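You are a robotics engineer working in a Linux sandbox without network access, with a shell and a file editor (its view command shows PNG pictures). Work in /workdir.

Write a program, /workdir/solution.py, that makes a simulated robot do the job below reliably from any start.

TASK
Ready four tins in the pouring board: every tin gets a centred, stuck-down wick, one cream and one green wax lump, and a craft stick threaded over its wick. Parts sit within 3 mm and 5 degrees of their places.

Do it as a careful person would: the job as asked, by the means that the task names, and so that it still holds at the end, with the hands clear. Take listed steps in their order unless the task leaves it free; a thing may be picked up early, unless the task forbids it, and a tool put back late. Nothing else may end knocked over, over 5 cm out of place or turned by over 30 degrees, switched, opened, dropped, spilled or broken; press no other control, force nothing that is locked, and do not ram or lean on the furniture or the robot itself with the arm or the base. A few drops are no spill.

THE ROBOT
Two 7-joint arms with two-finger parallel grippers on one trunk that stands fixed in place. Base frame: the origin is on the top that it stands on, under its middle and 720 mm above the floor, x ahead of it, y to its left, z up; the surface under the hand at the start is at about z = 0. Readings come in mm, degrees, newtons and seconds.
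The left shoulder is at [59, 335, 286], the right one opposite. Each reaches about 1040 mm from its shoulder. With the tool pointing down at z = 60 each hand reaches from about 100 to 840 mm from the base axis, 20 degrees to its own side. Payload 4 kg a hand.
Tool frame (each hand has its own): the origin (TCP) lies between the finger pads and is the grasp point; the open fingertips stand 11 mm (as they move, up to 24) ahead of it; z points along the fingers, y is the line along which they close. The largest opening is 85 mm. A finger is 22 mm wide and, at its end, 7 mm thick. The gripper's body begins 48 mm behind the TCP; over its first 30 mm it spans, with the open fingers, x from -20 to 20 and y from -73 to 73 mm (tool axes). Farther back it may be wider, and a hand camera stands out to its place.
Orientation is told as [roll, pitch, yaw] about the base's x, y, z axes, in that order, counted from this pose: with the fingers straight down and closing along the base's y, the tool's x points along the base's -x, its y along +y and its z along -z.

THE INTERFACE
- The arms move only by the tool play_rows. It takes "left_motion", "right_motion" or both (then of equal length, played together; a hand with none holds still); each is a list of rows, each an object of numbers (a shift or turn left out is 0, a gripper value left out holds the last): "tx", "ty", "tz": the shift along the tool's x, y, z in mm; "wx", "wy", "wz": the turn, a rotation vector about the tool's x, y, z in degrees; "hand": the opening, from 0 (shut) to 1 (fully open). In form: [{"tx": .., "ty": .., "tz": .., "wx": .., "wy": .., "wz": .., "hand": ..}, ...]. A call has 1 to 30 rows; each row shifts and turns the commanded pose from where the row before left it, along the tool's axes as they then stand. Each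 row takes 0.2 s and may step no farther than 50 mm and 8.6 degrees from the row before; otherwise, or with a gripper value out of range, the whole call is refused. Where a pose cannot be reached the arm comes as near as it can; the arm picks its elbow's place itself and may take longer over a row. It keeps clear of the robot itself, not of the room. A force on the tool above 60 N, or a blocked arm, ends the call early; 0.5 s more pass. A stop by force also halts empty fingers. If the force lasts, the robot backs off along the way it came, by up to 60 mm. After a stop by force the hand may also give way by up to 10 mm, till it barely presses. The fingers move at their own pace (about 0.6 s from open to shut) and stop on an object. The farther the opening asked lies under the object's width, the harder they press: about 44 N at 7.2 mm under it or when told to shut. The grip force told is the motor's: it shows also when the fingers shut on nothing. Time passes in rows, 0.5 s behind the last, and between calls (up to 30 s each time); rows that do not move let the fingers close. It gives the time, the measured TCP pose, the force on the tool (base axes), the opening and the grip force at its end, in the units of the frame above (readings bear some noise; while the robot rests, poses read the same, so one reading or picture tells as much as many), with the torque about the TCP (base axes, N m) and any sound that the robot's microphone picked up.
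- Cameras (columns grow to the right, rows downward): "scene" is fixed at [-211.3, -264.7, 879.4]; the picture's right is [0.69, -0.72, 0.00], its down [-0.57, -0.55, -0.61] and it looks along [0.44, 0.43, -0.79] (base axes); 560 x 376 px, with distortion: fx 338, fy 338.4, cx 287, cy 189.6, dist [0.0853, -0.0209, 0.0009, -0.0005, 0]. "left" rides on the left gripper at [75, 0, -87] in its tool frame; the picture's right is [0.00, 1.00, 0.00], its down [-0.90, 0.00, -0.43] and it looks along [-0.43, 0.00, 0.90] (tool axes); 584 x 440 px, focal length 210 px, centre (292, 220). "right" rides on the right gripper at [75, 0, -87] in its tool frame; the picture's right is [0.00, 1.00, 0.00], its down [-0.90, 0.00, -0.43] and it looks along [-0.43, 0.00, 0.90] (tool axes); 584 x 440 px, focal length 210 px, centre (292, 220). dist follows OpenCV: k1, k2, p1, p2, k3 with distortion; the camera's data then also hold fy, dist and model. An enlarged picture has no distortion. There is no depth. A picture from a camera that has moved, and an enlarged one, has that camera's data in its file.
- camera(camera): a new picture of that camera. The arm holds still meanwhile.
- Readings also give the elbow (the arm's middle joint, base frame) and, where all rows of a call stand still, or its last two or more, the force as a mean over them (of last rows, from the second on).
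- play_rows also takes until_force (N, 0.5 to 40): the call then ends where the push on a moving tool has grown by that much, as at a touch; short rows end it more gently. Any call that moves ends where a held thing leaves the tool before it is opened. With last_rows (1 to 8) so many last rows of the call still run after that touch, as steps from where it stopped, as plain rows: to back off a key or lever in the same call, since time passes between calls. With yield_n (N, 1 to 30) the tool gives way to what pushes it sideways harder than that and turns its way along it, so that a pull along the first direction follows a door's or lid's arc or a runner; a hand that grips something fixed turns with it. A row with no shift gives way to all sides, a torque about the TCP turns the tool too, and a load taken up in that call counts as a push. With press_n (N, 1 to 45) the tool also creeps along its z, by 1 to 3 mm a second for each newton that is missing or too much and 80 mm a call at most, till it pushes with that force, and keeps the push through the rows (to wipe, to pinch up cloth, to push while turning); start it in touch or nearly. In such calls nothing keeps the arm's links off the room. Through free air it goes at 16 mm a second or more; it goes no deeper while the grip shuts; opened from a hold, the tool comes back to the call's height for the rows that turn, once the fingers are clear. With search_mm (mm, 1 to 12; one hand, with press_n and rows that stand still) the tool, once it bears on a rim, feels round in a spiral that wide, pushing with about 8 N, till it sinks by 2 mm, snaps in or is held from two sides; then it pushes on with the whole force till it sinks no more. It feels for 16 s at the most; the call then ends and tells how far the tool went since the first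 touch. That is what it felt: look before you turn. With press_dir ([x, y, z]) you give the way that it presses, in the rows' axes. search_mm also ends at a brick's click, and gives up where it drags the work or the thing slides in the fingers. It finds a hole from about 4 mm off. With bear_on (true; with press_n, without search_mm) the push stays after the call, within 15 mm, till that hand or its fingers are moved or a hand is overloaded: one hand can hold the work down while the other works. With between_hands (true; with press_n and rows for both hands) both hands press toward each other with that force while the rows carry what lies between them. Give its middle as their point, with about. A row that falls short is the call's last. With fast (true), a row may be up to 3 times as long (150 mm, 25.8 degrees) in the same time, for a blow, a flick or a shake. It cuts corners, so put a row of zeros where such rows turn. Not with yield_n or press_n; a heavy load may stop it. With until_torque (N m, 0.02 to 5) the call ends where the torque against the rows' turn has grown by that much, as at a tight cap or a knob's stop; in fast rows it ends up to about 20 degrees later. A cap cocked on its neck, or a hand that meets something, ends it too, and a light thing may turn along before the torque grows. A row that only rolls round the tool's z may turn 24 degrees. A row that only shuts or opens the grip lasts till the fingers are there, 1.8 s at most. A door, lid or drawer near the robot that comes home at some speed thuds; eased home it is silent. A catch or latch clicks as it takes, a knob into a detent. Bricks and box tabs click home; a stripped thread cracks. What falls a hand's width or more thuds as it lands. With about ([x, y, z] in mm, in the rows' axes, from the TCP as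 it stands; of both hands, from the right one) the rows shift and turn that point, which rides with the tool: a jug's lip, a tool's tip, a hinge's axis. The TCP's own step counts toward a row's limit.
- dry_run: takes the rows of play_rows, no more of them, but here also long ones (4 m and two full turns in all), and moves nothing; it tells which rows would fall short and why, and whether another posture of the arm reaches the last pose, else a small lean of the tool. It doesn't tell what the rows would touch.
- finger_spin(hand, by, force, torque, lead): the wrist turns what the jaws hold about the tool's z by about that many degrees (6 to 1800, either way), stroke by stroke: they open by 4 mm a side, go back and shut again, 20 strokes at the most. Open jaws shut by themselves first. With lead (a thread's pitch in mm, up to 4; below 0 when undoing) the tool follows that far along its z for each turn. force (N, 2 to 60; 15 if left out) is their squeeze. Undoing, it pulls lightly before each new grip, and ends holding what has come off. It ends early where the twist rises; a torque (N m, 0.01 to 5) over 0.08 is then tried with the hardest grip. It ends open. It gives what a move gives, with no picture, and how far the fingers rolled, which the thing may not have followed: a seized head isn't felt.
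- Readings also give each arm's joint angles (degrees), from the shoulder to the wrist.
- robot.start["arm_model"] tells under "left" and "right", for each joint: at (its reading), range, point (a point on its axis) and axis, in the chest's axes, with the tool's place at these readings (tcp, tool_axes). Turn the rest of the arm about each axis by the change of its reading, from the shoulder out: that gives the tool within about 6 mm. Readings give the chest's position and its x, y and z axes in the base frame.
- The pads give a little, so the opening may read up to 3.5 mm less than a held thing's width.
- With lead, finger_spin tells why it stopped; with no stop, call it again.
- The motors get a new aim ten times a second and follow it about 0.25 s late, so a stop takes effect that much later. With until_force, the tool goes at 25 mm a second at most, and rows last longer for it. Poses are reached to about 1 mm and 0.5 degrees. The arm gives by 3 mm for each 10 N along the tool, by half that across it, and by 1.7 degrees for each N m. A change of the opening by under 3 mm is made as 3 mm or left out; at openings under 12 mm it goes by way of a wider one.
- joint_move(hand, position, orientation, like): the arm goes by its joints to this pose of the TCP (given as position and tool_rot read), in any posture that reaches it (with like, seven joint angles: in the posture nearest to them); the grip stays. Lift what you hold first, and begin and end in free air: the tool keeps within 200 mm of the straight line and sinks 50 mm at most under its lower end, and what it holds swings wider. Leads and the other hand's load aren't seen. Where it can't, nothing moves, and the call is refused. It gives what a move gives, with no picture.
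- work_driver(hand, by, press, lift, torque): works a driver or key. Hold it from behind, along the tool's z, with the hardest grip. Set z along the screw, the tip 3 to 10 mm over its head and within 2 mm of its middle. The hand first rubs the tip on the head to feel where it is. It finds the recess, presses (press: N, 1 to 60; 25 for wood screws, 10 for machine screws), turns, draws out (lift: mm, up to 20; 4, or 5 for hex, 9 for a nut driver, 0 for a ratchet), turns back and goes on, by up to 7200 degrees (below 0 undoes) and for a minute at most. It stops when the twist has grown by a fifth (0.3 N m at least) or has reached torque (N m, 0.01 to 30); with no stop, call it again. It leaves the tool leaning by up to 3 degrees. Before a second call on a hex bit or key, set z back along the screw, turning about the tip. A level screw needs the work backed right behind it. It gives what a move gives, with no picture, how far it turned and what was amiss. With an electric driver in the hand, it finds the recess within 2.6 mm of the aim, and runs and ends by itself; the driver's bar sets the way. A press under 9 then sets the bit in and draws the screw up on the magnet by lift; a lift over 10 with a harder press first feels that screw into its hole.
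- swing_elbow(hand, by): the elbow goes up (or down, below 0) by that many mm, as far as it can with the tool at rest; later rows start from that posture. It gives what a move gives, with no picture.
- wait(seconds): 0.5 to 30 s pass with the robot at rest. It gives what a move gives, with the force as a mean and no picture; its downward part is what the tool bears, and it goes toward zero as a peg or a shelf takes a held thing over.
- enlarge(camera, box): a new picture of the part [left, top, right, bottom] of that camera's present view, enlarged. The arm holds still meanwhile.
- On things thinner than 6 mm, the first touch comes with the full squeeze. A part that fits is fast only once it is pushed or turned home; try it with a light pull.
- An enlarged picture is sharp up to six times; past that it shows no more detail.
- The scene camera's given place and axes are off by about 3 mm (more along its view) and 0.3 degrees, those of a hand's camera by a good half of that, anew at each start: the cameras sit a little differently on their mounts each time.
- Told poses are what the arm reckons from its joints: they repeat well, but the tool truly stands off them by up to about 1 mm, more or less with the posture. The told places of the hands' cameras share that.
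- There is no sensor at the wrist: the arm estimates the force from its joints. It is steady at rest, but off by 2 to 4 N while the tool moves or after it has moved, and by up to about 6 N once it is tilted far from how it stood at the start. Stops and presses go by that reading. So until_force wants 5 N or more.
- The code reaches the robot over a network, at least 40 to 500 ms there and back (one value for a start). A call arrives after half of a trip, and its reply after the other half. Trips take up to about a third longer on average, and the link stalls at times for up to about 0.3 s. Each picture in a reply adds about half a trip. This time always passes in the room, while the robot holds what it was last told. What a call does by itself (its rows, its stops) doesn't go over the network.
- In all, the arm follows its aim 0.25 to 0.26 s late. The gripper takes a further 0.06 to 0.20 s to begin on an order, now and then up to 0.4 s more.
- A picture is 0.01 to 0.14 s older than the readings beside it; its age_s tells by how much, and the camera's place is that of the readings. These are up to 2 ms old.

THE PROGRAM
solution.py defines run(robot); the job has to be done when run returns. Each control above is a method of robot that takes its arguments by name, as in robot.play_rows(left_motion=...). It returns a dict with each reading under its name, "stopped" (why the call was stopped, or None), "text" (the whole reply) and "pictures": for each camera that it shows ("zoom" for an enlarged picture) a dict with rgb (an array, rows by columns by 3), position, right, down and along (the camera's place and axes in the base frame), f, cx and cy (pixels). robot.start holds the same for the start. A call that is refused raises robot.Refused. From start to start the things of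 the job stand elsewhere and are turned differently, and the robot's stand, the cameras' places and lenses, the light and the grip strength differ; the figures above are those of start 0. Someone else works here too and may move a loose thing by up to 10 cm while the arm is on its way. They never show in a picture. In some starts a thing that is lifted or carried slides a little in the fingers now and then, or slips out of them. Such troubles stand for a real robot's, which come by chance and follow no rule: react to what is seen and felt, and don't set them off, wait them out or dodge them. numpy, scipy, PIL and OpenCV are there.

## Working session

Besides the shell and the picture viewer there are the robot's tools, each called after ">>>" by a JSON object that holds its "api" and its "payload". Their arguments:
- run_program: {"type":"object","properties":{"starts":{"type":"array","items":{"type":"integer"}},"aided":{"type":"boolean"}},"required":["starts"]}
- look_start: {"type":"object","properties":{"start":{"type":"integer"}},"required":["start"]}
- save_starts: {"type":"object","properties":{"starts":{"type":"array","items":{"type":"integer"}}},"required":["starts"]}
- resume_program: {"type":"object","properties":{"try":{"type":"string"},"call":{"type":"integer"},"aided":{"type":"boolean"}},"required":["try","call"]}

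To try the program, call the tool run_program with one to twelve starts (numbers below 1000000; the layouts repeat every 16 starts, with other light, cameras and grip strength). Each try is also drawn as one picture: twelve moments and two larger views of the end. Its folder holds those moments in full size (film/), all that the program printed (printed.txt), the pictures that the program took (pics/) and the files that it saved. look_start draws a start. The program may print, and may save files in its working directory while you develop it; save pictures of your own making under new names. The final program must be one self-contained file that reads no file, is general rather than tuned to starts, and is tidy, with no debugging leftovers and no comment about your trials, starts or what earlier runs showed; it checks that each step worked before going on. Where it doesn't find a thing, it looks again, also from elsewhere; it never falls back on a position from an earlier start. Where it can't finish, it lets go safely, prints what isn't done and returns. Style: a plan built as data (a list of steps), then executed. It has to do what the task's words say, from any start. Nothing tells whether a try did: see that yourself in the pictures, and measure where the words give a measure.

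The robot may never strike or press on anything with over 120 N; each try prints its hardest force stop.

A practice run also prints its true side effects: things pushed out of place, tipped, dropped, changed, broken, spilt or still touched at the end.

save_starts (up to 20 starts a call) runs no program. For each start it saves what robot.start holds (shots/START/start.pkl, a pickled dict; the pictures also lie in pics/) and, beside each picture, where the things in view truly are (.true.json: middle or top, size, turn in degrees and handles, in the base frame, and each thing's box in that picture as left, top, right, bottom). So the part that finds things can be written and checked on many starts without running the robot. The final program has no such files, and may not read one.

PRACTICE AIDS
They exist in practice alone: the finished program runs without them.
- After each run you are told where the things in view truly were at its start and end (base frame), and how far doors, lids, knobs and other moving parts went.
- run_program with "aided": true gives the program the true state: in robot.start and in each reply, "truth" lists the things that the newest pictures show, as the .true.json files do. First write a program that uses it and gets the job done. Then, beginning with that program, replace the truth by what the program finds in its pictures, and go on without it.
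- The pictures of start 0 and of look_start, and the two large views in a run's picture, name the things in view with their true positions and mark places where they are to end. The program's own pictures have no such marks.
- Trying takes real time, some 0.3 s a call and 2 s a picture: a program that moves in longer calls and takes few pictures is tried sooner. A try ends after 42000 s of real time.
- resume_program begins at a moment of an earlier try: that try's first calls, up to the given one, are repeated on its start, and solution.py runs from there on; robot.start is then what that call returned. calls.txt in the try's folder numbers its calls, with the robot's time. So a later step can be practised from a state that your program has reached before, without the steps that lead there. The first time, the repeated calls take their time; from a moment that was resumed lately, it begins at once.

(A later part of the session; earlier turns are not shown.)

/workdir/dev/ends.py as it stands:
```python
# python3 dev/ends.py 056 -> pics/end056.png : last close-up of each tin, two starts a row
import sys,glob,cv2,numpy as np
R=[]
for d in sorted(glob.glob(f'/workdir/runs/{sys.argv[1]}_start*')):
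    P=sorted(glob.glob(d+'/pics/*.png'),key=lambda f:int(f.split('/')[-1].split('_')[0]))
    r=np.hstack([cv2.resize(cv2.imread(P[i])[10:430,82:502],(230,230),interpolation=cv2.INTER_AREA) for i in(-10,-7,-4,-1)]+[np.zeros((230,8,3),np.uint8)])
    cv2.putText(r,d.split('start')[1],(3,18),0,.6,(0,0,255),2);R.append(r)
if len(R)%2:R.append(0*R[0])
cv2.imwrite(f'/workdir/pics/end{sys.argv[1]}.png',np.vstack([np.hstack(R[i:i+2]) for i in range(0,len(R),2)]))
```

View /workdir/pics/end062.png

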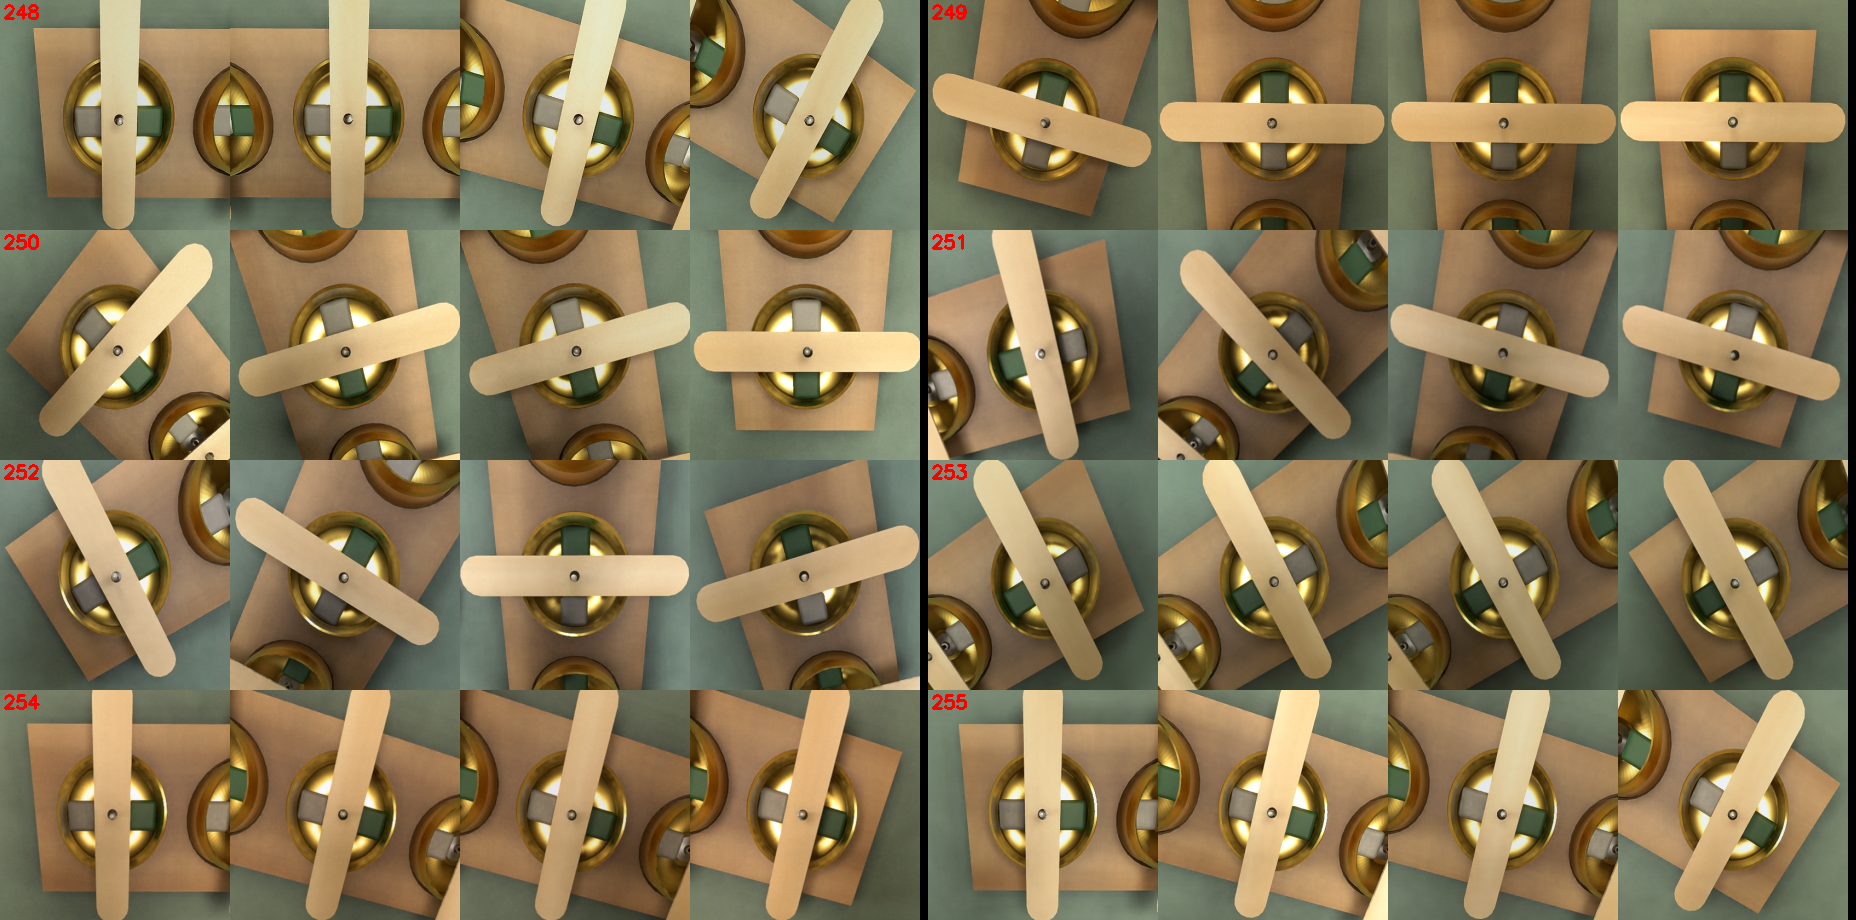

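>>> {"api": "run_program", "payload": {"starts": [256,257,258,259,260,261,262,263]}}

```text
start 256: the program ran to its end; ended at 1043 s after 696 calls; force stops 0; side effects: none; picture: runs/063_start256/film.png
truly, at the start (base frame, mm): pouring board middle [521.0, 112.0, 9.0], turned -15.0 degrees; small gold tin middle [133.0, 421.0, 20.0], turned -128.0 degrees; sticky-footed wick middle [101.0, -23.0, 37.0], turned 15.0 degrees; soy wax lump middle [375.0, 516.0, 15.0], turned -88.0 degrees; green wax lump middle [336.0, 650.0, 9.0], turned 132.0 degrees; drilled craft stick middle [431.0, -57.0, 15.0], turned -60.0 degrees; small gold tin middle [166.0, 244.0, 20.0], turned 22.0 degrees; sticky-footed wick middle [113.0, -68.0, 37.0], turned 15.0 degrees; soy wax lump middle [434.0, 355.0, 9.0], turned -87.0 degrees; drilled craft stick middle [455.0, -99.0, 15.0], turned -60.0 degrees; small gold tin middle [287.0, 152.0, 20.0], turned -23.0 degrees; sticky-footed wick middle [125.0, -112.0, 37.0], turned 15.0 degrees; soy wax lump middle [479.0, 350.0, 9.0], turned -80.0 degrees; drilled craft stick middle [479.0, -140.0, 15.0], turned -60.0 degrees; small gold tin middle [328.0, 254.0, 20.0], turned -51.0 degrees; sticky-footed wick middle [136.0, -157.0, 37.0], turned 15.0 degrees
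truly, at the end (base frame, mm): pouring board middle [519.0, 112.0, 9.0], turned -15.0 degrees; small gold tin middle [629.0, 82.0, 28.0], turned 21.0 degrees; sticky-footed wick middle [629.0, 83.0, 45.0], turned 112.0 degrees; soy wax lump middle [613.0, 87.0, 20.0], turned 165.0 degrees; drilled craft stick middle [410.0, 143.0, 49.0], turned -16.0 degrees; small gold tin middle [556.0, 102.0, 28.0], turned 142.0 degrees; sticky-footed wick middle [483.0, 121.0, 45.0], turned 74.0 degrees; drilled craft stick middle [483.0, 122.0, 49.0], turned -16.0 degrees; small gold tin middle [483.0, 122.0, 28.0], turned -20.0 degrees; green wax lump middle [646.0, 77.0, 20.0], turned -16.0 degrees; drilled craft stick middle [556.0, 102.0, 49.0], turned -16.0 degrees; small gold tin middle [409.0, 143.0, 28.0], turned -97.0 degrees; sticky-footed wick middle [556.0, 102.0, 45.0], turned 99.0 degrees; soy wax lump middle [539.0, 106.0, 20.0], turned 164.0 degrees; green wax lump middle [572.0, 97.0, 20.0], turned 74.0 degrees; drilled craft stick middle [629.0, 83.0, 49.0], turned -16.0 degrees
tin 3, green lump: the green lump does not lie as it was seen
tin 3, green lump: the green lump was set down for a better grip
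tin 4, green lump: the green lump was set down for a better grip
All four tins are ready.

start 257: the program ran to its end; ended at 1185 s after 656 calls; force stops 0; side effects: none; picture: runs/063_start257/film.png
truly, at the start (base frame, mm): pouring board middle [393.0, 220.0, 9.0], turned -30.0 degrees; small gold tin middle [798.0, 403.0, 20.0], turned -14.0 degrees; sticky-footed wick middle [205.0, 208.0, 37.0], turned -72.0 degrees; soy wax lump middle [423.0, 455.0, 9.0], turned -88.0 degrees; green wax lump middle [600.0, 423.0, 9.0], turned -163.0 degrees; drilled craft stick middle [324.0, 70.0, 15.0], turned -129.0 degrees; small gold tin middle [612.0, 534.0, 20.0], turned -9.0 degrees; sticky-footed wick middle [161.0, 193.0, 37.0], turned -72.0 degrees; soy wax lump middle [587.0, 687.0, 9.0], turned -123.0 degrees; green wax lump middle [713.0, 527.0, 15.0], turned 174.0 degrees; drilled craft stick middle [294.0, 32.0, 15.0], turned -129.0 degrees; small gold tin middle [616.0, 307.0, 20.0], turned -87.0 degrees; sticky-footed wick middle [118.0, 179.0, 37.0], turned -72.0 degrees; soy wax lump middle [493.0, 536.0, 9.0], turned -170.0 degrees; green wax lump middle [766.0, 514.0, 15.0], turned -26.0 degrees; drilled craft stick middle [263.0, -5.0, 15.0], turned -129.0 degrees
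truly, at the end (base frame, mm): pouring board middle [392.0, 220.0, 9.0], turned -30.0 degrees; small gold tin middle [293.0, 277.0, 28.0], turned -149.0 degrees; drilled craft stick middle [492.0, 163.0, 49.0], turned -30.0 degrees; small gold tin middle [360.0, 239.0, 28.0], turned -99.0 degrees; soy wax lump middle [308.0, 268.0, 19.0], turned 150.0 degrees; green wax lump middle [344.0, 247.0, 20.0], turned -120.0 degrees; drilled craft stick middle [426.0, 201.0, 49.0], turned -30.0 degrees; small gold tin middle [492.0, 164.0, 28.0], turned -116.0 degrees; sticky-footed wick middle [360.0, 238.0, 45.0], turned -93.0 degrees; green wax lump middle [278.0, 284.0, 19.0], turned 60.0 degrees; drilled craft stick middle [360.0, 238.0, 49.0], turned -30.0 degrees; small gold tin middle [426.0, 201.0, 28.0], turned -108.0 degrees; sticky-footed wick middle [294.0, 275.0, 44.0], turned -96.0 degrees; soy wax lump middle [374.0, 230.0, 20.0], turned -30.0 degrees; drilled craft stick middle [294.0, 276.0, 49.0], turned -30.0 degrees
tin 4, green lump: the green lump was set down for a better grip
All four tins are ready.

start 258: the program ran to its end; ended at 1598 s after 840 calls; force stops 1, the hardest at 87 N; side effects: none; picture: runs/063_start258/film.png
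truly, at the start (base frame, mm): pouring board middle [272.0, 374.0, 9.0], turned 48.0 degrees; small gold tin middle [433.0, 253.0, 20.0], turned -30.0 degrees; sticky-footed wick middle [260.0, 180.0, 37.0], turned -51.0 degrees; soy wax lump middle [684.0, 698.0, 9.0], turned 23.0 degrees; green wax lump middle [355.0, 330.0, 9.0], turned -104.0 degrees; drilled craft stick middle [390.0, 50.0, 15.0], turned -136.0 degrees; small gold tin middle [584.0, 748.0, 20.0], turned -122.0 degrees; sticky-footed wick middle [224.0, 151.0, 37.0], turned -51.0 degrees; soy wax lump middle [606.0, 453.0, 9.0], turned 139.0 degrees; green wax lump middle [584.0, 581.0, 9.0], turned -132.0 degrees; drilled craft stick middle [355.0, 17.0, 15.0], turned -136.0 degrees; small gold tin middle [412.0, 140.0, 20.0], turned -169.0 degrees; sticky-footed wick middle [188.0, 122.0, 37.0], turned -51.0 degrees; soy wax lump middle [516.0, 461.0, 9.0], turned 77.0 degrees; green wax lump middle [702.0, 358.0, 9.0], turned 99.0 degrees; drilled craft stick middle [321.0, -16.0, 15.0], turned -136.0 degrees
truly, at the end (base frame, mm): pouring board middle [272.0, 375.0, 9.0], turned 48.0 degrees; small gold tin middle [348.0, 460.0, 28.0], turned 3.0 degrees; sticky-footed wick middle [349.0, 460.0, 45.0], turned -65.0 degrees; drilled craft stick middle [348.0, 460.0, 49.0], turned -132.0 degrees; small gold tin middle [196.0, 291.0, 28.0], turned 91.0 degrees; sticky-footed wick middle [298.0, 404.0, 45.0], turned -3.0 degrees; drilled craft stick middle [299.0, 404.0, 49.0], turned -132.0 degrees; small gold tin middle [297.0, 404.0, 28.0], turned -121.0 degrees; sticky-footed wick middle [195.0, 291.0, 45.0], turned 82.0 degrees; green wax lump middle [235.0, 335.0, 20.0], turned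 -132.0 degrees; drilled craft stick middle [248.0, 347.0, 49.0], turned -132.0 degrees; small gold tin middle [247.0, 347.0, 28.0], turned 143.0 degrees; sticky-footed wick middle [247.0, 347.0, 45.0], turned -2.0 degrees; soy wax lump middle [207.0, 304.0, 20.0], turned 48.0 degrees; green wax lump middle [184.0, 279.0, 20.0], turned 48.0 degrees; drilled craft stick middle [196.0, 292.0, 49.0], turned 48.0 degrees
tin 3, pressed home: the left arm was stopped: stopped in row 4 (left hand): the force on the tool passed its limit at 87 N (the readings are from after the stop); the commanded pose is now the measured one
tin 3, pressed home: the way to the recess is not clear
tin 3, pressed home: the right arm was stopped: stopped in row 5 (right hand): the arm was blocked; the commanded pose is now the measured one
tin 3, wick: it slipped out of the fingers
tin 3, cream lump: the cream lump was set down for a better grip
tin 4, cream lump: the cream lump was set down for a better grip
tin 3, green lump: the green lump was set down for a better grip
tin 4, green lump: the green lump was set down for a better grip
All four tins are ready.

start 259: the program ran to its end; ended at 1134 s after 694 calls; force stops 0; side effects: none; picture: runs/063_start259/film.png
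truly, at the start (base frame, mm): pouring board middle [254.0, 109.0, 9.0], turned 174.0 degrees; small gold tin middle [30.0, 541.0, 20.0], turned -79.0 degrees; sticky-footed wick middle [139.0, 0.0, 37.0], turned 14.0 degrees; soy wax lump middle [466.0, 509.0, 9.0], turned 116.0 degrees; green wax lump middle [434.0, 345.0, 9.0], turned -66.0 degrees; drilled craft stick middle [372.0, -20.0, 15.0], turned -115.0 degrees; small gold tin middle [371.0, 277.0, 20.0], turned -82.0 degrees; sticky-footed wick middle [151.0, -45.0, 37.0], turned 14.0 degrees; green wax lump middle [286.0, 296.0, 9.0], turned -4.0 degrees; drilled craft stick middle [352.0, -63.0, 15.0], turned -115.0 degrees; small gold tin middle [376.0, 419.0, 20.0], turned -18.0 degrees; sticky-footed wick middle [162.0, -89.0, 37.0], turned 14.0 degrees; soy wax lump middle [474.0, 277.0, 9.0], turned -70.0 degrees; drilled craft stick middle [332.0, -107.0, 15.0], turned -115.0 degrees; small gold tin middle [400.0, 712.0, 20.0], turned -26.0 degrees; sticky-footed wick middle [173.0, -134.0, 37.0], turned 14.0 degrees
truly, at the end (base frame, mm): pouring board middle [254.0, 108.0, 9.0], turned 173.0 degrees; small gold tin middle [292.0, 104.0, 28.0], turned -101.0 degrees; sticky-footed wick middle [369.0, 96.0, 45.0], turned 36.0 degrees; drilled craft stick middle [142.0, 121.0, 49.0], turned 173.0 degrees; small gold tin middle [368.0, 96.0, 28.0], turned -119.0 degrees; soy wax lump middle [351.0, 98.0, 20.0], turned 173.0 degrees; green wax lump middle [158.0, 120.0, 19.0], turned 173.0 degrees; drilled craft stick middle [218.0, 113.0, 49.0], turned -7.0 degrees; small gold tin middle [141.0, 121.0, 28.0], turned -145.0 degrees; soy wax lump middle [125.0, 123.0, 20.0], turned 83.0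 degrees; green wax lump middle [385.0, 94.0, 20.0], turned -7.0 degrees; drilled craft stick middle [292.0, 103.0, 49.0], turned -7.0 degrees; small gold tin middle [217.0, 113.0, 28.0], turned -134.0 degrees; sticky-footed wick middle [292.0, 104.0, 45.0], turned 52.0 degrees; soy wax lump middle [275.0, 106.0, 20.0], turned -97.0 degrees; green wax lump middle [309.0, 102.0, 20.0], turned 83.0 degrees
tin 1, set in: the tin does not lie as it was seen
tin 1, set in: the tin is not where it was seen
tin 1, cream lump: the cream lump was set down for a better grip
All four tins are ready.

start 260: the program ran to its end; ended at 1267 s after 689 calls; force stops 0; side effects: none; picture: runs/063_start260/film.png
truly, at the start (base frame, mm): pouring board middle [268.0, 118.0, 9.0], turned 30.0 degrees; sticky-footed wick middle [240.0, -114.0, 37.0], turned 5.0 degrees; soy wax lump middle [501.0, 192.0, 9.0], turned 107.0 degrees; green wax lump middle [303.0, 642.0, 9.0], turned -104.0 degrees; drilled craft stick middle [469.0, -144.0, 15.0], turned -119.0 degrees; small gold tin middle [461.0, 376.0, 20.0], turned 91.0 degrees; sticky-footed wick middle [244.0, -159.0, 37.0], turned 5.0 degrees; green wax lump middle [458.0, 446.0, 9.0], turned -68.0 degrees; drilled craft stick middle [445.0, -186.0, 15.0], turned -119.0 degrees; small gold tin middle [271.0, 369.0, 20.0], turned 113.0 degrees; sticky-footed wick middle [247.0, -205.0, 37.0], turned 5.0 degrees; soy wax lump middle [376.0, 551.0, 15.0], turned -92.0 degrees; green wax lump middle [450.0, 311.0, 9.0], turned 58.0 degrees; drilled craft stick middle [422.0, -228.0, 15.0], turned -119.0 degrees; small gold tin middle [427.0, 622.0, 20.0], turned -131.0 degrees; sticky-footed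 wick middle [251.0, -251.0, 37.0], turned 5.0 degrees
truly, at the end (base frame, mm): pouring board middle [267.0, 117.0, 9.0], turned 30.0 degrees; small gold tin middle [168.0, 61.0, 28.0], turned -30.0 degrees; green wax lump middle [219.0, 90.0, 19.0], turned 120.0 degrees; drilled craft stick middle [367.0, 173.0, 49.0], turned -150.0 degrees; small gold tin middle [366.0, 174.0, 28.0], turned 18.0 degrees; sticky-footed wick middle [300.0, 136.0, 45.0], turned -5.0 degrees; soy wax lump middle [183.0, 69.0, 19.0], turned -151.0 degrees; drilled craft stick middle [300.0, 135.0, 49.0], turned -150.0 degrees; small gold tin middle [234.0, 98.0, 28.0], turned 83.0 degrees; drilled craft stick middle [233.0, 97.0, 49.0], turned -151.0 degrees; small gold tin middle [300.0, 136.0, 28.0], turned -176.0 degrees; sticky-footed wick middle [168.0, 61.0, 44.0], turned -78.0 degrees; green wax lump middle [153.0, 52.0, 19.0], turned 29.0 degrees; drilled craft stick middle [167.0, 60.0, 49.0], turned -150.0 degrees
tin 4, wick: it slipped out of the fingers
tin 4, cream lump: the cream lump was set down for a better grip
tin 4, green lump: the green lump was set down for a better grip
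All four tins are ready.

start 261: the program ran to its end; ended at 1021 s after 697 calls; force stops 0; side effects: none; picture: runs/063_start261/film.png
truly, at the start (base frame, mm): pouring board middle [456.0, 387.0, 9.0], turned 31.0 degrees; small gold tin middle [471.0, 594.0, 20.0], turned -48.0 degrees; sticky-footed wick middle [235.0, 251.0, 37.0], turned -17.0 degrees; soy wax lump middle [798.0, 645.0, 15.0], turned -51.0 degrees; green wax lump middle [803.0, 564.0, 15.0], turned -123.0 degrees; drilled craft stick middle [439.0, 107.0, 15.0], turned -138.0 degrees; small gold tin middle [627.0, 532.0, 20.0], turned -112.0 degrees; sticky-footed wick middle [221.0, 207.0, 37.0], turned -17.0 degrees; soy wax lump middle [692.0, 321.0, 9.0], turned -59.0 degrees; green wax lump middle [575.0, 598.0, 9.0], turned -115.0 degrees; drilled craft stick middle [403.0, 75.0, 15.0], turned -138.0 degrees; small gold tin middle [749.0, 524.0, 20.0], turned -33.0 degrees; sticky-footed wick middle [208.0, 163.0, 37.0], turned -17.0 degrees; soy wax lump middle [941.0, 660.0, 9.0], turned 117.0 degrees; green wax lump middle [681.0, 444.0, 9.0], turned 75.0 degrees; drilled craft stick middle [367.0, 43.0, 15.0], turned -138.0 degrees
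truly, at the end (base frame, mm): pouring board middle [457.0, 386.0, 9.0], turned 31.0 degrees; small gold tin middle [554.0, 444.0, 28.0], turned -62.0 degrees; soy wax lump middle [439.0, 375.0, 19.0], turned -60.0 degrees; green wax lump middle [344.0, 319.0, 19.0], turned 31.0 degrees; drilled craft stick middle [554.0, 444.0, 49.0], turned -149.0 degrees; small gold tin middle [424.0, 366.0, 28.0], turned -141.0 degrees; sticky-footed wick middle [360.0, 328.0, 44.0], turned 28.0 degrees; soy wax lump middle [569.0, 454.0, 19.0], turned 31.0 degrees; green wax lump middle [475.0, 397.0, 20.0], turned -149.0 degrees; drilled craft stick middle [490.0, 405.0, 49.0], turned -149.0 degrees; small gold tin middle [490.0, 406.0, 28.0], turned -92.0 degrees; sticky-footed wick middle [425.0, 367.0, 44.0], turned -1.0 degrees; soy wax lump middle [374.0, 336.0, 19.0], turned 121.0 degrees; green wax lump middle [540.0, 436.0, 19.0], turned -59.0 degrees; drilled craft stick middle [424.0, 366.0, 49.0], turned -149.0 degrees; small gold tin middle [359.0, 327.0, 28.0], turned -137.0 degrees
tin 1, set in: the tin does not lie as it was seen
tin 3, cream lump: the cream lump was set down for a better grip
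tin 4, cream lump: the cream lump was set down for a better grip
tin 4, green lump: the green lump was set down for a better grip
All four tins are ready.

start 262: the program ran to its end; ended at 1114 s after 740 calls; force stops 0; side effects: none; picture: runs/063_start262/film.png
truly, at the start (base frame, mm): pouring board middle [270.0, 11.0, 9.0], turned -79.0 degrees; small gold tin middle [351.0, 556.0, 20.0], turned -33.0 degrees; sticky-footed wick middle [170.0, -231.0, 37.0], turned 29.0 degrees; soy wax lump middle [160.0, 120.0, 9.0], turned 53.0 degrees; green wax lump middle [168.0, 382.0, 9.0], turned 41.0 degrees; drilled craft stick middle [357.0, -262.0, 15.0], turned -53.0 degrees; small gold tin middle [543.0, -42.0, 20.0], turned -69.0 degrees; sticky-footed wick middle [193.0, -271.0, 37.0], turned 29.0 degrees; soy wax lump middle [441.0, -7.0, 9.0], turned -113.0 degrees; green wax lump middle [249.0, 298.0, 9.0], turned -172.0 degrees; drilled craft stick middle [386.0, -301.0, 15.0], turned -53.0 degrees; small gold tin middle [375.0, 284.0, 20.0], turned 117.0 degrees; sticky-footed wick middle [215.0, -312.0, 37.0], turned 29.0 degrees; soy wax lump middle [488.0, 370.0, 9.0], turned 19.0 degrees; green wax lump middle [286.0, 356.0, 15.0], turned 175.0 degrees; drilled craft stick middle [415.0, -339.0, 15.0], turned -53.0 degrees
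truly, at the end (base frame, mm): pouring board middle [270.0, 10.0, 9.0], turned -79.0 degrees; small gold tin middle [291.0, -102.0, 28.0], turned -97.0 degrees; soy wax lump middle [260.0, 64.0, 20.0], turned 10.0 degrees; green wax lump middle [294.0, -119.0, 20.0], turned 12.0 degrees; drilled craft stick middle [248.0, 123.0, 49.0], turned -79.0 degrees; small gold tin middle [248.0, 122.0, 28.0], turned -148.0 degrees; sticky-footed wick middle [277.0, -27.0, 45.0], turned 58.0 degrees; soy wax lump middle [245.0, 138.0, 20.0], turned 11.0 degrees; green wax lump middle [252.0, 105.0, 20.0], turned 10.0 degrees; drilled craft stick middle [264.0, 48.0, 49.0], turned -79.0 degrees; small gold tin middle [277.0, -27.0, 28.0], turned 128.0 degrees; sticky-footed wick middle [263.0, 47.0, 45.0], turned -54.0 degrees; soy wax lump middle [274.0, -11.0, 20.0], turned 11.0 degrees; green wax lump middle [266.0, 31.0, 20.0], turned 12.0 degrees; drilled craft stick middle [277.0, -27.0, 49.0], turned 101.0 degrees; small gold tin middle [263.0, 48.0, 28.0], turned 175.0 degrees
tin 2, wick: it slipped out of the fingers
tin 2, wick: it slipped out of the fingers
tin 4, green lump: the green lump was set down for a better grip
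All four tins are ready.

start 263: the program ran to its end; ended at 1186 s after 653 calls; force stops 1, the hardest at 60 N; side effects: none; picture: runs/063_start263/film.png
truly, at the start (base frame, mm): pouring board middle [514.0, 52.0, 9.0], turned -37.0 degrees; small gold tin middle [400.0, 418.0, 20.0], turned 170.0 degrees; sticky-footed wick middle [204.0, 274.0, 37.0], turned -59.0 degrees; soy wax lump middle [464.0, 347.0, 9.0], turned 37.0 degrees; green wax lump middle [699.0, 423.0, 9.0], turned -132.0 degrees; drilled craft stick middle [280.0, 135.0, 15.0], turned -140.0 degrees; small gold tin middle [657.0, 238.0, 20.0], turned -72.0 degrees; sticky-footed wick middle [164.0, 250.0, 37.0], turned -59.0 degrees; soy wax lump middle [687.0, 488.0, 9.0], turned 38.0 degrees; green wax lump middle [643.0, 433.0, 9.0], turned -175.0 degrees; drilled craft stick middle [243.0, 105.0, 15.0], turned -140.0 degrees; small gold tin middle [535.0, 363.0, 20.0], turned -139.0 degrees; sticky-footed wick middle [125.0, 226.0, 37.0], turned -59.0 degrees; soy wax lump middle [510.0, 479.0, 9.0], turned -49.0 degrees; green wax lump middle [529.0, 172.0, 9.0], turned -151.0 degrees; drilled craft stick middle [206.0, 74.0, 15.0], turned -140.0 degrees
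truly, at the end (base frame, mm): pouring board middle [515.0, 54.0, 9.0], turned -38.0 degrees; small gold tin middle [485.0, 77.0, 28.0], turned 87.0 degrees; green wax lump middle [472.0, 87.0, 19.0], turned -128.0 degrees; drilled craft stick middle [606.0, -15.0, 49.0], turned 142.0 degrees; small gold tin middle [605.0, -16.0, 28.0], turned -109.0 degrees; soy wax lump middle [438.0, 113.0, 19.0], turned -38.0 degrees; drilled craft stick middle [545.0, 30.0, 49.0], turned -38.0 degrees; small gold tin middle [545.0, 31.0, 28.0], turned 153.0 degrees; sticky-footed wick middle [425.0, 124.0, 44.0], turned -95.0 degrees; soy wax lump middle [499.0, 67.0, 19.0], turned -127.0 degrees; drilled craft stick middle [486.0, 77.0, 49.0], turned -38.0 degrees; small gold tin middle [425.0, 124.0, 28.0], turned 140.0 degrees; sticky-footed wick middle [486.0, 77.0, 44.0], turned -110.0 degrees; soy wax lump middle [619.0, -26.0, 19.0], turned 142.0 degrees; green wax lump middle [411.0, 134.0, 19.0], turned -37.0 degrees; drilled craft stick middle [426.0, 124.0, 49.0], turned -38.0 degrees
tin 4, pressed home: the left arm was stopped: stopped in row 9 (left hand): the force on the tool passed its limit at 60 N (the readings are from after the stop); the commanded pose is now the measured one
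All four tins are ready.
```

```bash
cd /workdir; cmp solution.py solution_062.py && echo same; python3 dev/ends.py 063 2>&1 | tail -3; ls runs/063_start258 runs/063_start258/film; ls runs/063_start258/pics | wc -l
```

```text
same
runs/063_start258:
calls.txt
film
film.png
pics
printed.txt
solution.py

runs/063_start258/film:
00_0s.png
01_52s.png
02_97s.png
03_172s.png
04_269s.png
05_373s.png
06_577s.png
07_754s.png
08_935s.png
09_1151s.png
10_1349s.png
11_1598s.png
472
```

View /workdir/pics/end063.png

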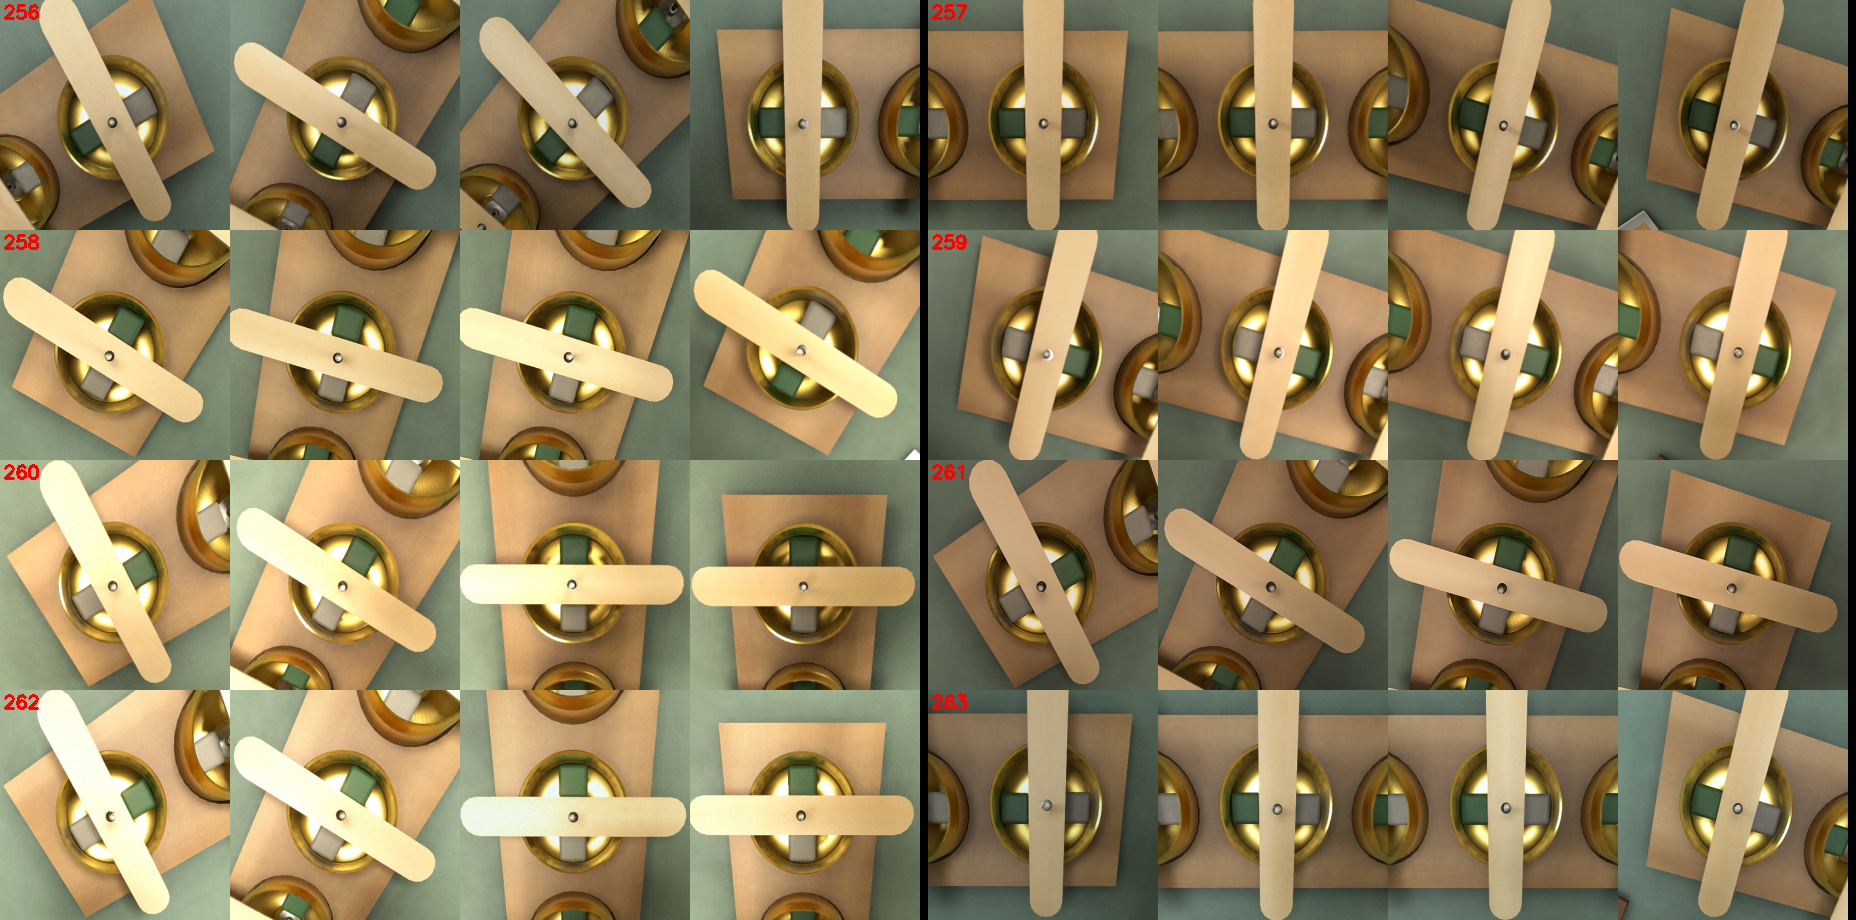

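```bash
cd /workdir && cmp solution.py solution_062.py && echo same && wc -l solution.py && ls -d */ | head -30 && ls -d */*063* 2>/dev/null | head -20
```

```text
same
2162 solution.py
__pycache__/
dev/
keep/
pics/
runs/
shots/
src/
src_ctx10a/
src_ctx4/
src_ctx5/
src_ctx7/
src_ctx8a/
src_ctx9a/
start0/
pics/end063.png
runs/063_start256
runs/063_start257
runs/063_start258
runs/063_start259
runs/063_start260
runs/063_start261
runs/063_start262
runs/063_start263
```

```bash
cd /workdir && cat runs/063_start258/printed.txt && ls runs/063_start258 runs/063_start258/film && grep -n -i -E "stop|block" runs/063_start258/calls.txt | cut -c1-260 | head -40; head -5 runs/063_start258/calls.txt | cut -c1-300
```

```text
tin 3, pressed home: the left arm was stopped: stopped in row 4 (left hand): the force on the tool passed its limit at 87 N (the readings are from after the stop); the commanded pose is now the measured one
tin 3, pressed home: the way to the recess is not clear
tin 3, pressed home: the right arm was stopped: stopped in row 5 (right hand): the arm was blocked; the commanded pose is now the measured one
tin 3, wick: it slipped out of the fingers
tin 3, cream lump: the cream lump was set down for a better grip
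tin 4, cream lump: the cream lump was set down for a better grip
tin 3, green lump: the green lump was set down for a better grip
tin 4, green lump: the green lump was set down for a better grip
All four tins are ready.
runs/063_start258:
calls.txt
film
film.png
pics
printed.txt
solution.py

runs/063_start258/film:
00_0s.png
01_52s.png
02_97s.png
03_172s.png
04_269s.png
05_373s.png
06_577s.png
07_754s.png
08_935s.png
09_1151s.png
10_1349s.png
11_1598s.png
1 1.9 s play_rows
2 4.2 s play_rows
3 7.6 s joint_move
4 7.9 s camera
5 12.5 s play_rows
```

```bash
cd /workdir && ls src && grep -n "def " solution.py | cut -c1-130
```

```text
00_head.py
10_geometry.py
20_kinematics.py
30_arm.py
40_view.py
50_things.py
60_room.py
70_job.py
90_run.py
25:def spin(axis, degrees):
37:def frame(rotation, origin):
43:def pose(x=0.0, y=0.0, z=0.0, yaw=0.0, pitch=0.0, roll=0.0):
47:def twisted(twist):
52:def twist_of(matrix):
57:def inverse(matrix):
61:def carry(matrix, points):
66:def raised(matrix, height):
70:def heading(matrix):
74:def lean(matrix):
79:def wrapped(angle, period=360.0):
83:def apart(first, second):
88:def length(vectors):
92:def unit(vectors):
100:def block_gaps(spheres, blocks):
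109:    def joined(a, b):
116:def sphere_gaps(spheres, others):
141:def fingertip(opening):
146:def hand_spheres(opening):
162:    def __init__(self, side):
167:    def chain(self, joints):
177:    def tool(self, joints):
181:    def postures(self, tool, rolls=UPPER_ARM_ROLLS):
207:    def spheres(self, joints, hand):
212:        def filled(points, radii):
216:        def between(start, end, shares):
225:def awkwardness(joints):
252:    def __init__(self, link, room, side):
263:    def reading(self, name):
267:    def tool(self):
272:    def joints(self):
276:    def opening(self):
280:    def resting(self):
283:    def spans(self, width):
287:    def body(self, joints=None):
291:    def clearance(self, joints, hand, other_arm, ignore=()):
299:    def posture_for(self, tools, opening, ignore=(), margin=2.0, beat=np.inf):
312:    def stations(self, joints):
323:    def route(self, goal):
334:    def route_over(self, stations, goal, margin):
340:        def clear(postures):
362:    def travel(self, tool, posture):
367:    def retire(self):
372:    def follow_route(self, tool, posture):
379:    def short_legs(self, start, end):
388:    def joint_move(self, tool, posture, halvings=2):
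402:    def command(self, name, aim, **arguments):
416:    def move(self, *legs, **options):
434:    def grip(self, opening):
437:    def bearing(self, tool, force):
444:    def touch(self, depth, force=6.0, step=1.0):
449:def path_through(postures, step):
459:    def __init__(self, robot):
463:    def call(self, name, **arguments):
480:def tones(rgb):
486:def sample(image, pixels):
495:    def __init__(self, picture, camera, robot_spheres):
507:    def pose(self):
511:    def tone(self):
514:    def image(self, measure):
520:    def past(self, spheres):
529:    def pixels(self, points, seat=None):
533:    def scale(self, point):
537:    def at_level(self, at, level):
542:    def shows(self, points):
549:    def from_above(self, mask, cells):
554:    def table_mask(self):
563:    def __init__(self, arm):
569:    def take(self, box=None):
577:    def close_up(self, points, border=8.0):
590:    def learn_table_tone(self, views):
599:def grid_of(origin, half_x, half_y, cell, height=0.0):
607:def bare_table(views, cells):
612:def map_table(views):
623:    def straightness(yaw):
633:    def block(x, y, *rest):
651:def ring(radius, heights, half_x=0.0, half_y=0.0):
660:def rounded_cube(half, height, radius):
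666:def lighter(tone):
670:def less_red(tone):
674:def redder(tone):
678:def less_yellow(tone):
682:def less_silver(tone):
686:def less_grey(tone):
690:def tinted(tone):
694:def less_cream(tone):
698:def less_pale_wood(tone):
702:def less_orange(tone):
706:def paler(tone):
710:def duller(tone):
714:def between(lowest, highest):
718:def golden(tone):
722:def grey(tone):
726:def thin_and_pale(tone):
745:    def turns_to_try(self):
749:    def like_turns(self):
753:    def as_made(self):
757:    def toppled(self, old_frame, footprint, height, period, parts=None, **looks):
797:def tilted_form(angle):
818:    def cloud(self):
822:    def middle(self):
826:    def upright(self):
830:    def leaning_poses(self):
837:    def block(self):
841:    def is_near(self, at):
846:    def seen_at(self, at):
852:def outline(view, at, cloud):
867:def nearest_edges(image, pixels, normals, reach):
880:def fit(parts, guess, views, freedom, reach=5.0, swell=0.25, camera=None, slack=1.5):
892:    def misses(values, matches):
928:def fit_level(parts, guess, view, turn=0.0, reach=5.0):
935:def stencil(kind, yaw, cell):
947:def likely_places(kind, view, around, span, allowed):
975:def best_fit(kind, guesses, views, freedom, reach=5.0):
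987:def identify(thing, views):
989:    def trial(form, shift, yaw):
1003:def covers(view, thing, others):
1009:def portrait(camera, thing):
1013:def spot(kind, view, around, span, allowed, known, levels=()):
1029:def strays(kind, view, seat):
1031:    def near_slot(points):
1048:def stalk_ends(wick):
1052:def greyness(wick, view):
1058:def stalks(view, around, board):
1060:    def along_an_edge(thing):
1071:def wick_between(ends):
1078:def triangulate(wick, views):
1080:    def agreement(thing):
1102:    def __init__(self):
1110:    def blocks(self, ignore=()):
1113:    def on_table(self, points, margin):
1119:    def loose(self, kind):
1122:    def lacks(self, kind):
1125:    def wants(self, kind):
1129:    def add(self, thing):
1134:    def in_slot(self, slot):
1137:    def accounts_for(self, seen):
1143:    def remove(self, thing):
1146:    def strike_off(self, thing):
1153:    def is_refuted(self, seen):
1160:    def lose(self, thing, way):
1167:    def move_board(self, board, at):
1177:    def in_the_open(self, view, points, fronts=()):
1184:    def note_board(self, view, around, span):
1195:    def note(self, view, around, span):
1221:    def __init__(self, robot):
1228:    def perch(arm, bearing):
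1232:    def map_room(self):
1261:    def resting_posture(self, arm):
1274:    def viewpoint(self, arm, point, distance, yaw, turns=range(-150, 181, 30), aside=5.0):
1290:    def look_down(self, arm, point, tool):
1298:    def camera_over(self, point, distance, *turned):
1308:    def measure(self, thing, *views):
1327:    def note(self, view, around, span):
1333:    def look_over(self, point, distance):
1343:    def sweep(self, pitch, start=None):
1358:    def search(self, kinds):
1372:    def calibrate(self, arm):
1415:def grips(height, width, tilts, turns, depth, aside=0.0):
1421:def corner_drop(tilt):
1426:def righting_grips(corner_height, width, aside):
1433:def stalk_grips(form):
1443:def dragging_grips(height):
1501:def suits(grip, thing):
1507:def cheaper(first, second):
1511:def hover(at, grip):
1516:def tips_above(tool, opening, height):
1522:def best_approach(arm, at, grip, turns, opening, ignore):
1533:def way_down(transfer):
1545:    def __init__(self, robot):
1550:    def close_in(self, transfer):
1555:        def confirm():
1580:    def reach_for(transfer):
1585:    def feel_into(transfer):
1598:    def pick_up(self, transfer):
1625:    def drag_clear(transfer, around, distance):
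1638:    def hold(self, arm, thing, in_hand):
1644:    def forget_held(self):
1648:    def seen_in_hand(self, guess, freedom):
1657:    def note_hold(self):
1660:    def check_hold(self):
1667:    def bring(self, *legs, **options):
1671:    def height_over(self, at):
1674:    def hand_over(self, slot=None):
1682:    def let_go(self, slot=None):
1689:    def free_places(self, kind):
1693:        def gaps(points):
1703:    def set_aside(self, takers):
1708:        def cost(at):
1713:        def can_right(at):
1737:    def __init__(self, robot):
1744:    def board(self):
1747:    def placed(self, kind, slot):
1750:    def seat(self, slot):
1753:    def place_of(self, handling, slot):
1757:    def way_in(self, arm, handling, slot, grip):
1761:    def options(self, handling, slot):
1771:    def choose(self, choices, opening):
1782:    def makeshift(self, things):
1784:        def best(opening, pairs):
1796:    def fetch(self, kind, slot):
1828:    def take_back(self, thing):
1839:    def suspect(self, kind, points):
1845:    def clear_board(self):
1861:    def remove_tilted_wick(self, seat, view):
1879:    def remove_stray(self, thing, slot, view):
1906:    def come_over(self, arm, handling, slot, grip):
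1917:    def find_board_again(self, distance):
1922:    def look_into(self, arm, slot, tool):
1938:    def set_tin(self, at, slot):
1946:    def bear_down(arm, home):
1958:    def press_tin(self, slot):
1983:    def press_wick(arm):
1992:    def stick_wick(self, at, slot):
1999:    def lay_lump(self, at, slot):
2011:    def thread_stick(self, at, slot):
2023:    def secure_wick(self, slot):
2041:    def sits_well(self, arm, thing, leeway=0.0):
2061:    def furnish(self, slot, kind, leeway=0.0):
2077:    def check_contents(self, slot):
2083:    def survey(self):
2093:    def clear_hands(self):
2103:    def stand_back(self):
2107:    def perform(self, step):
2135:def make_plan():
2155:def run(robot):
```

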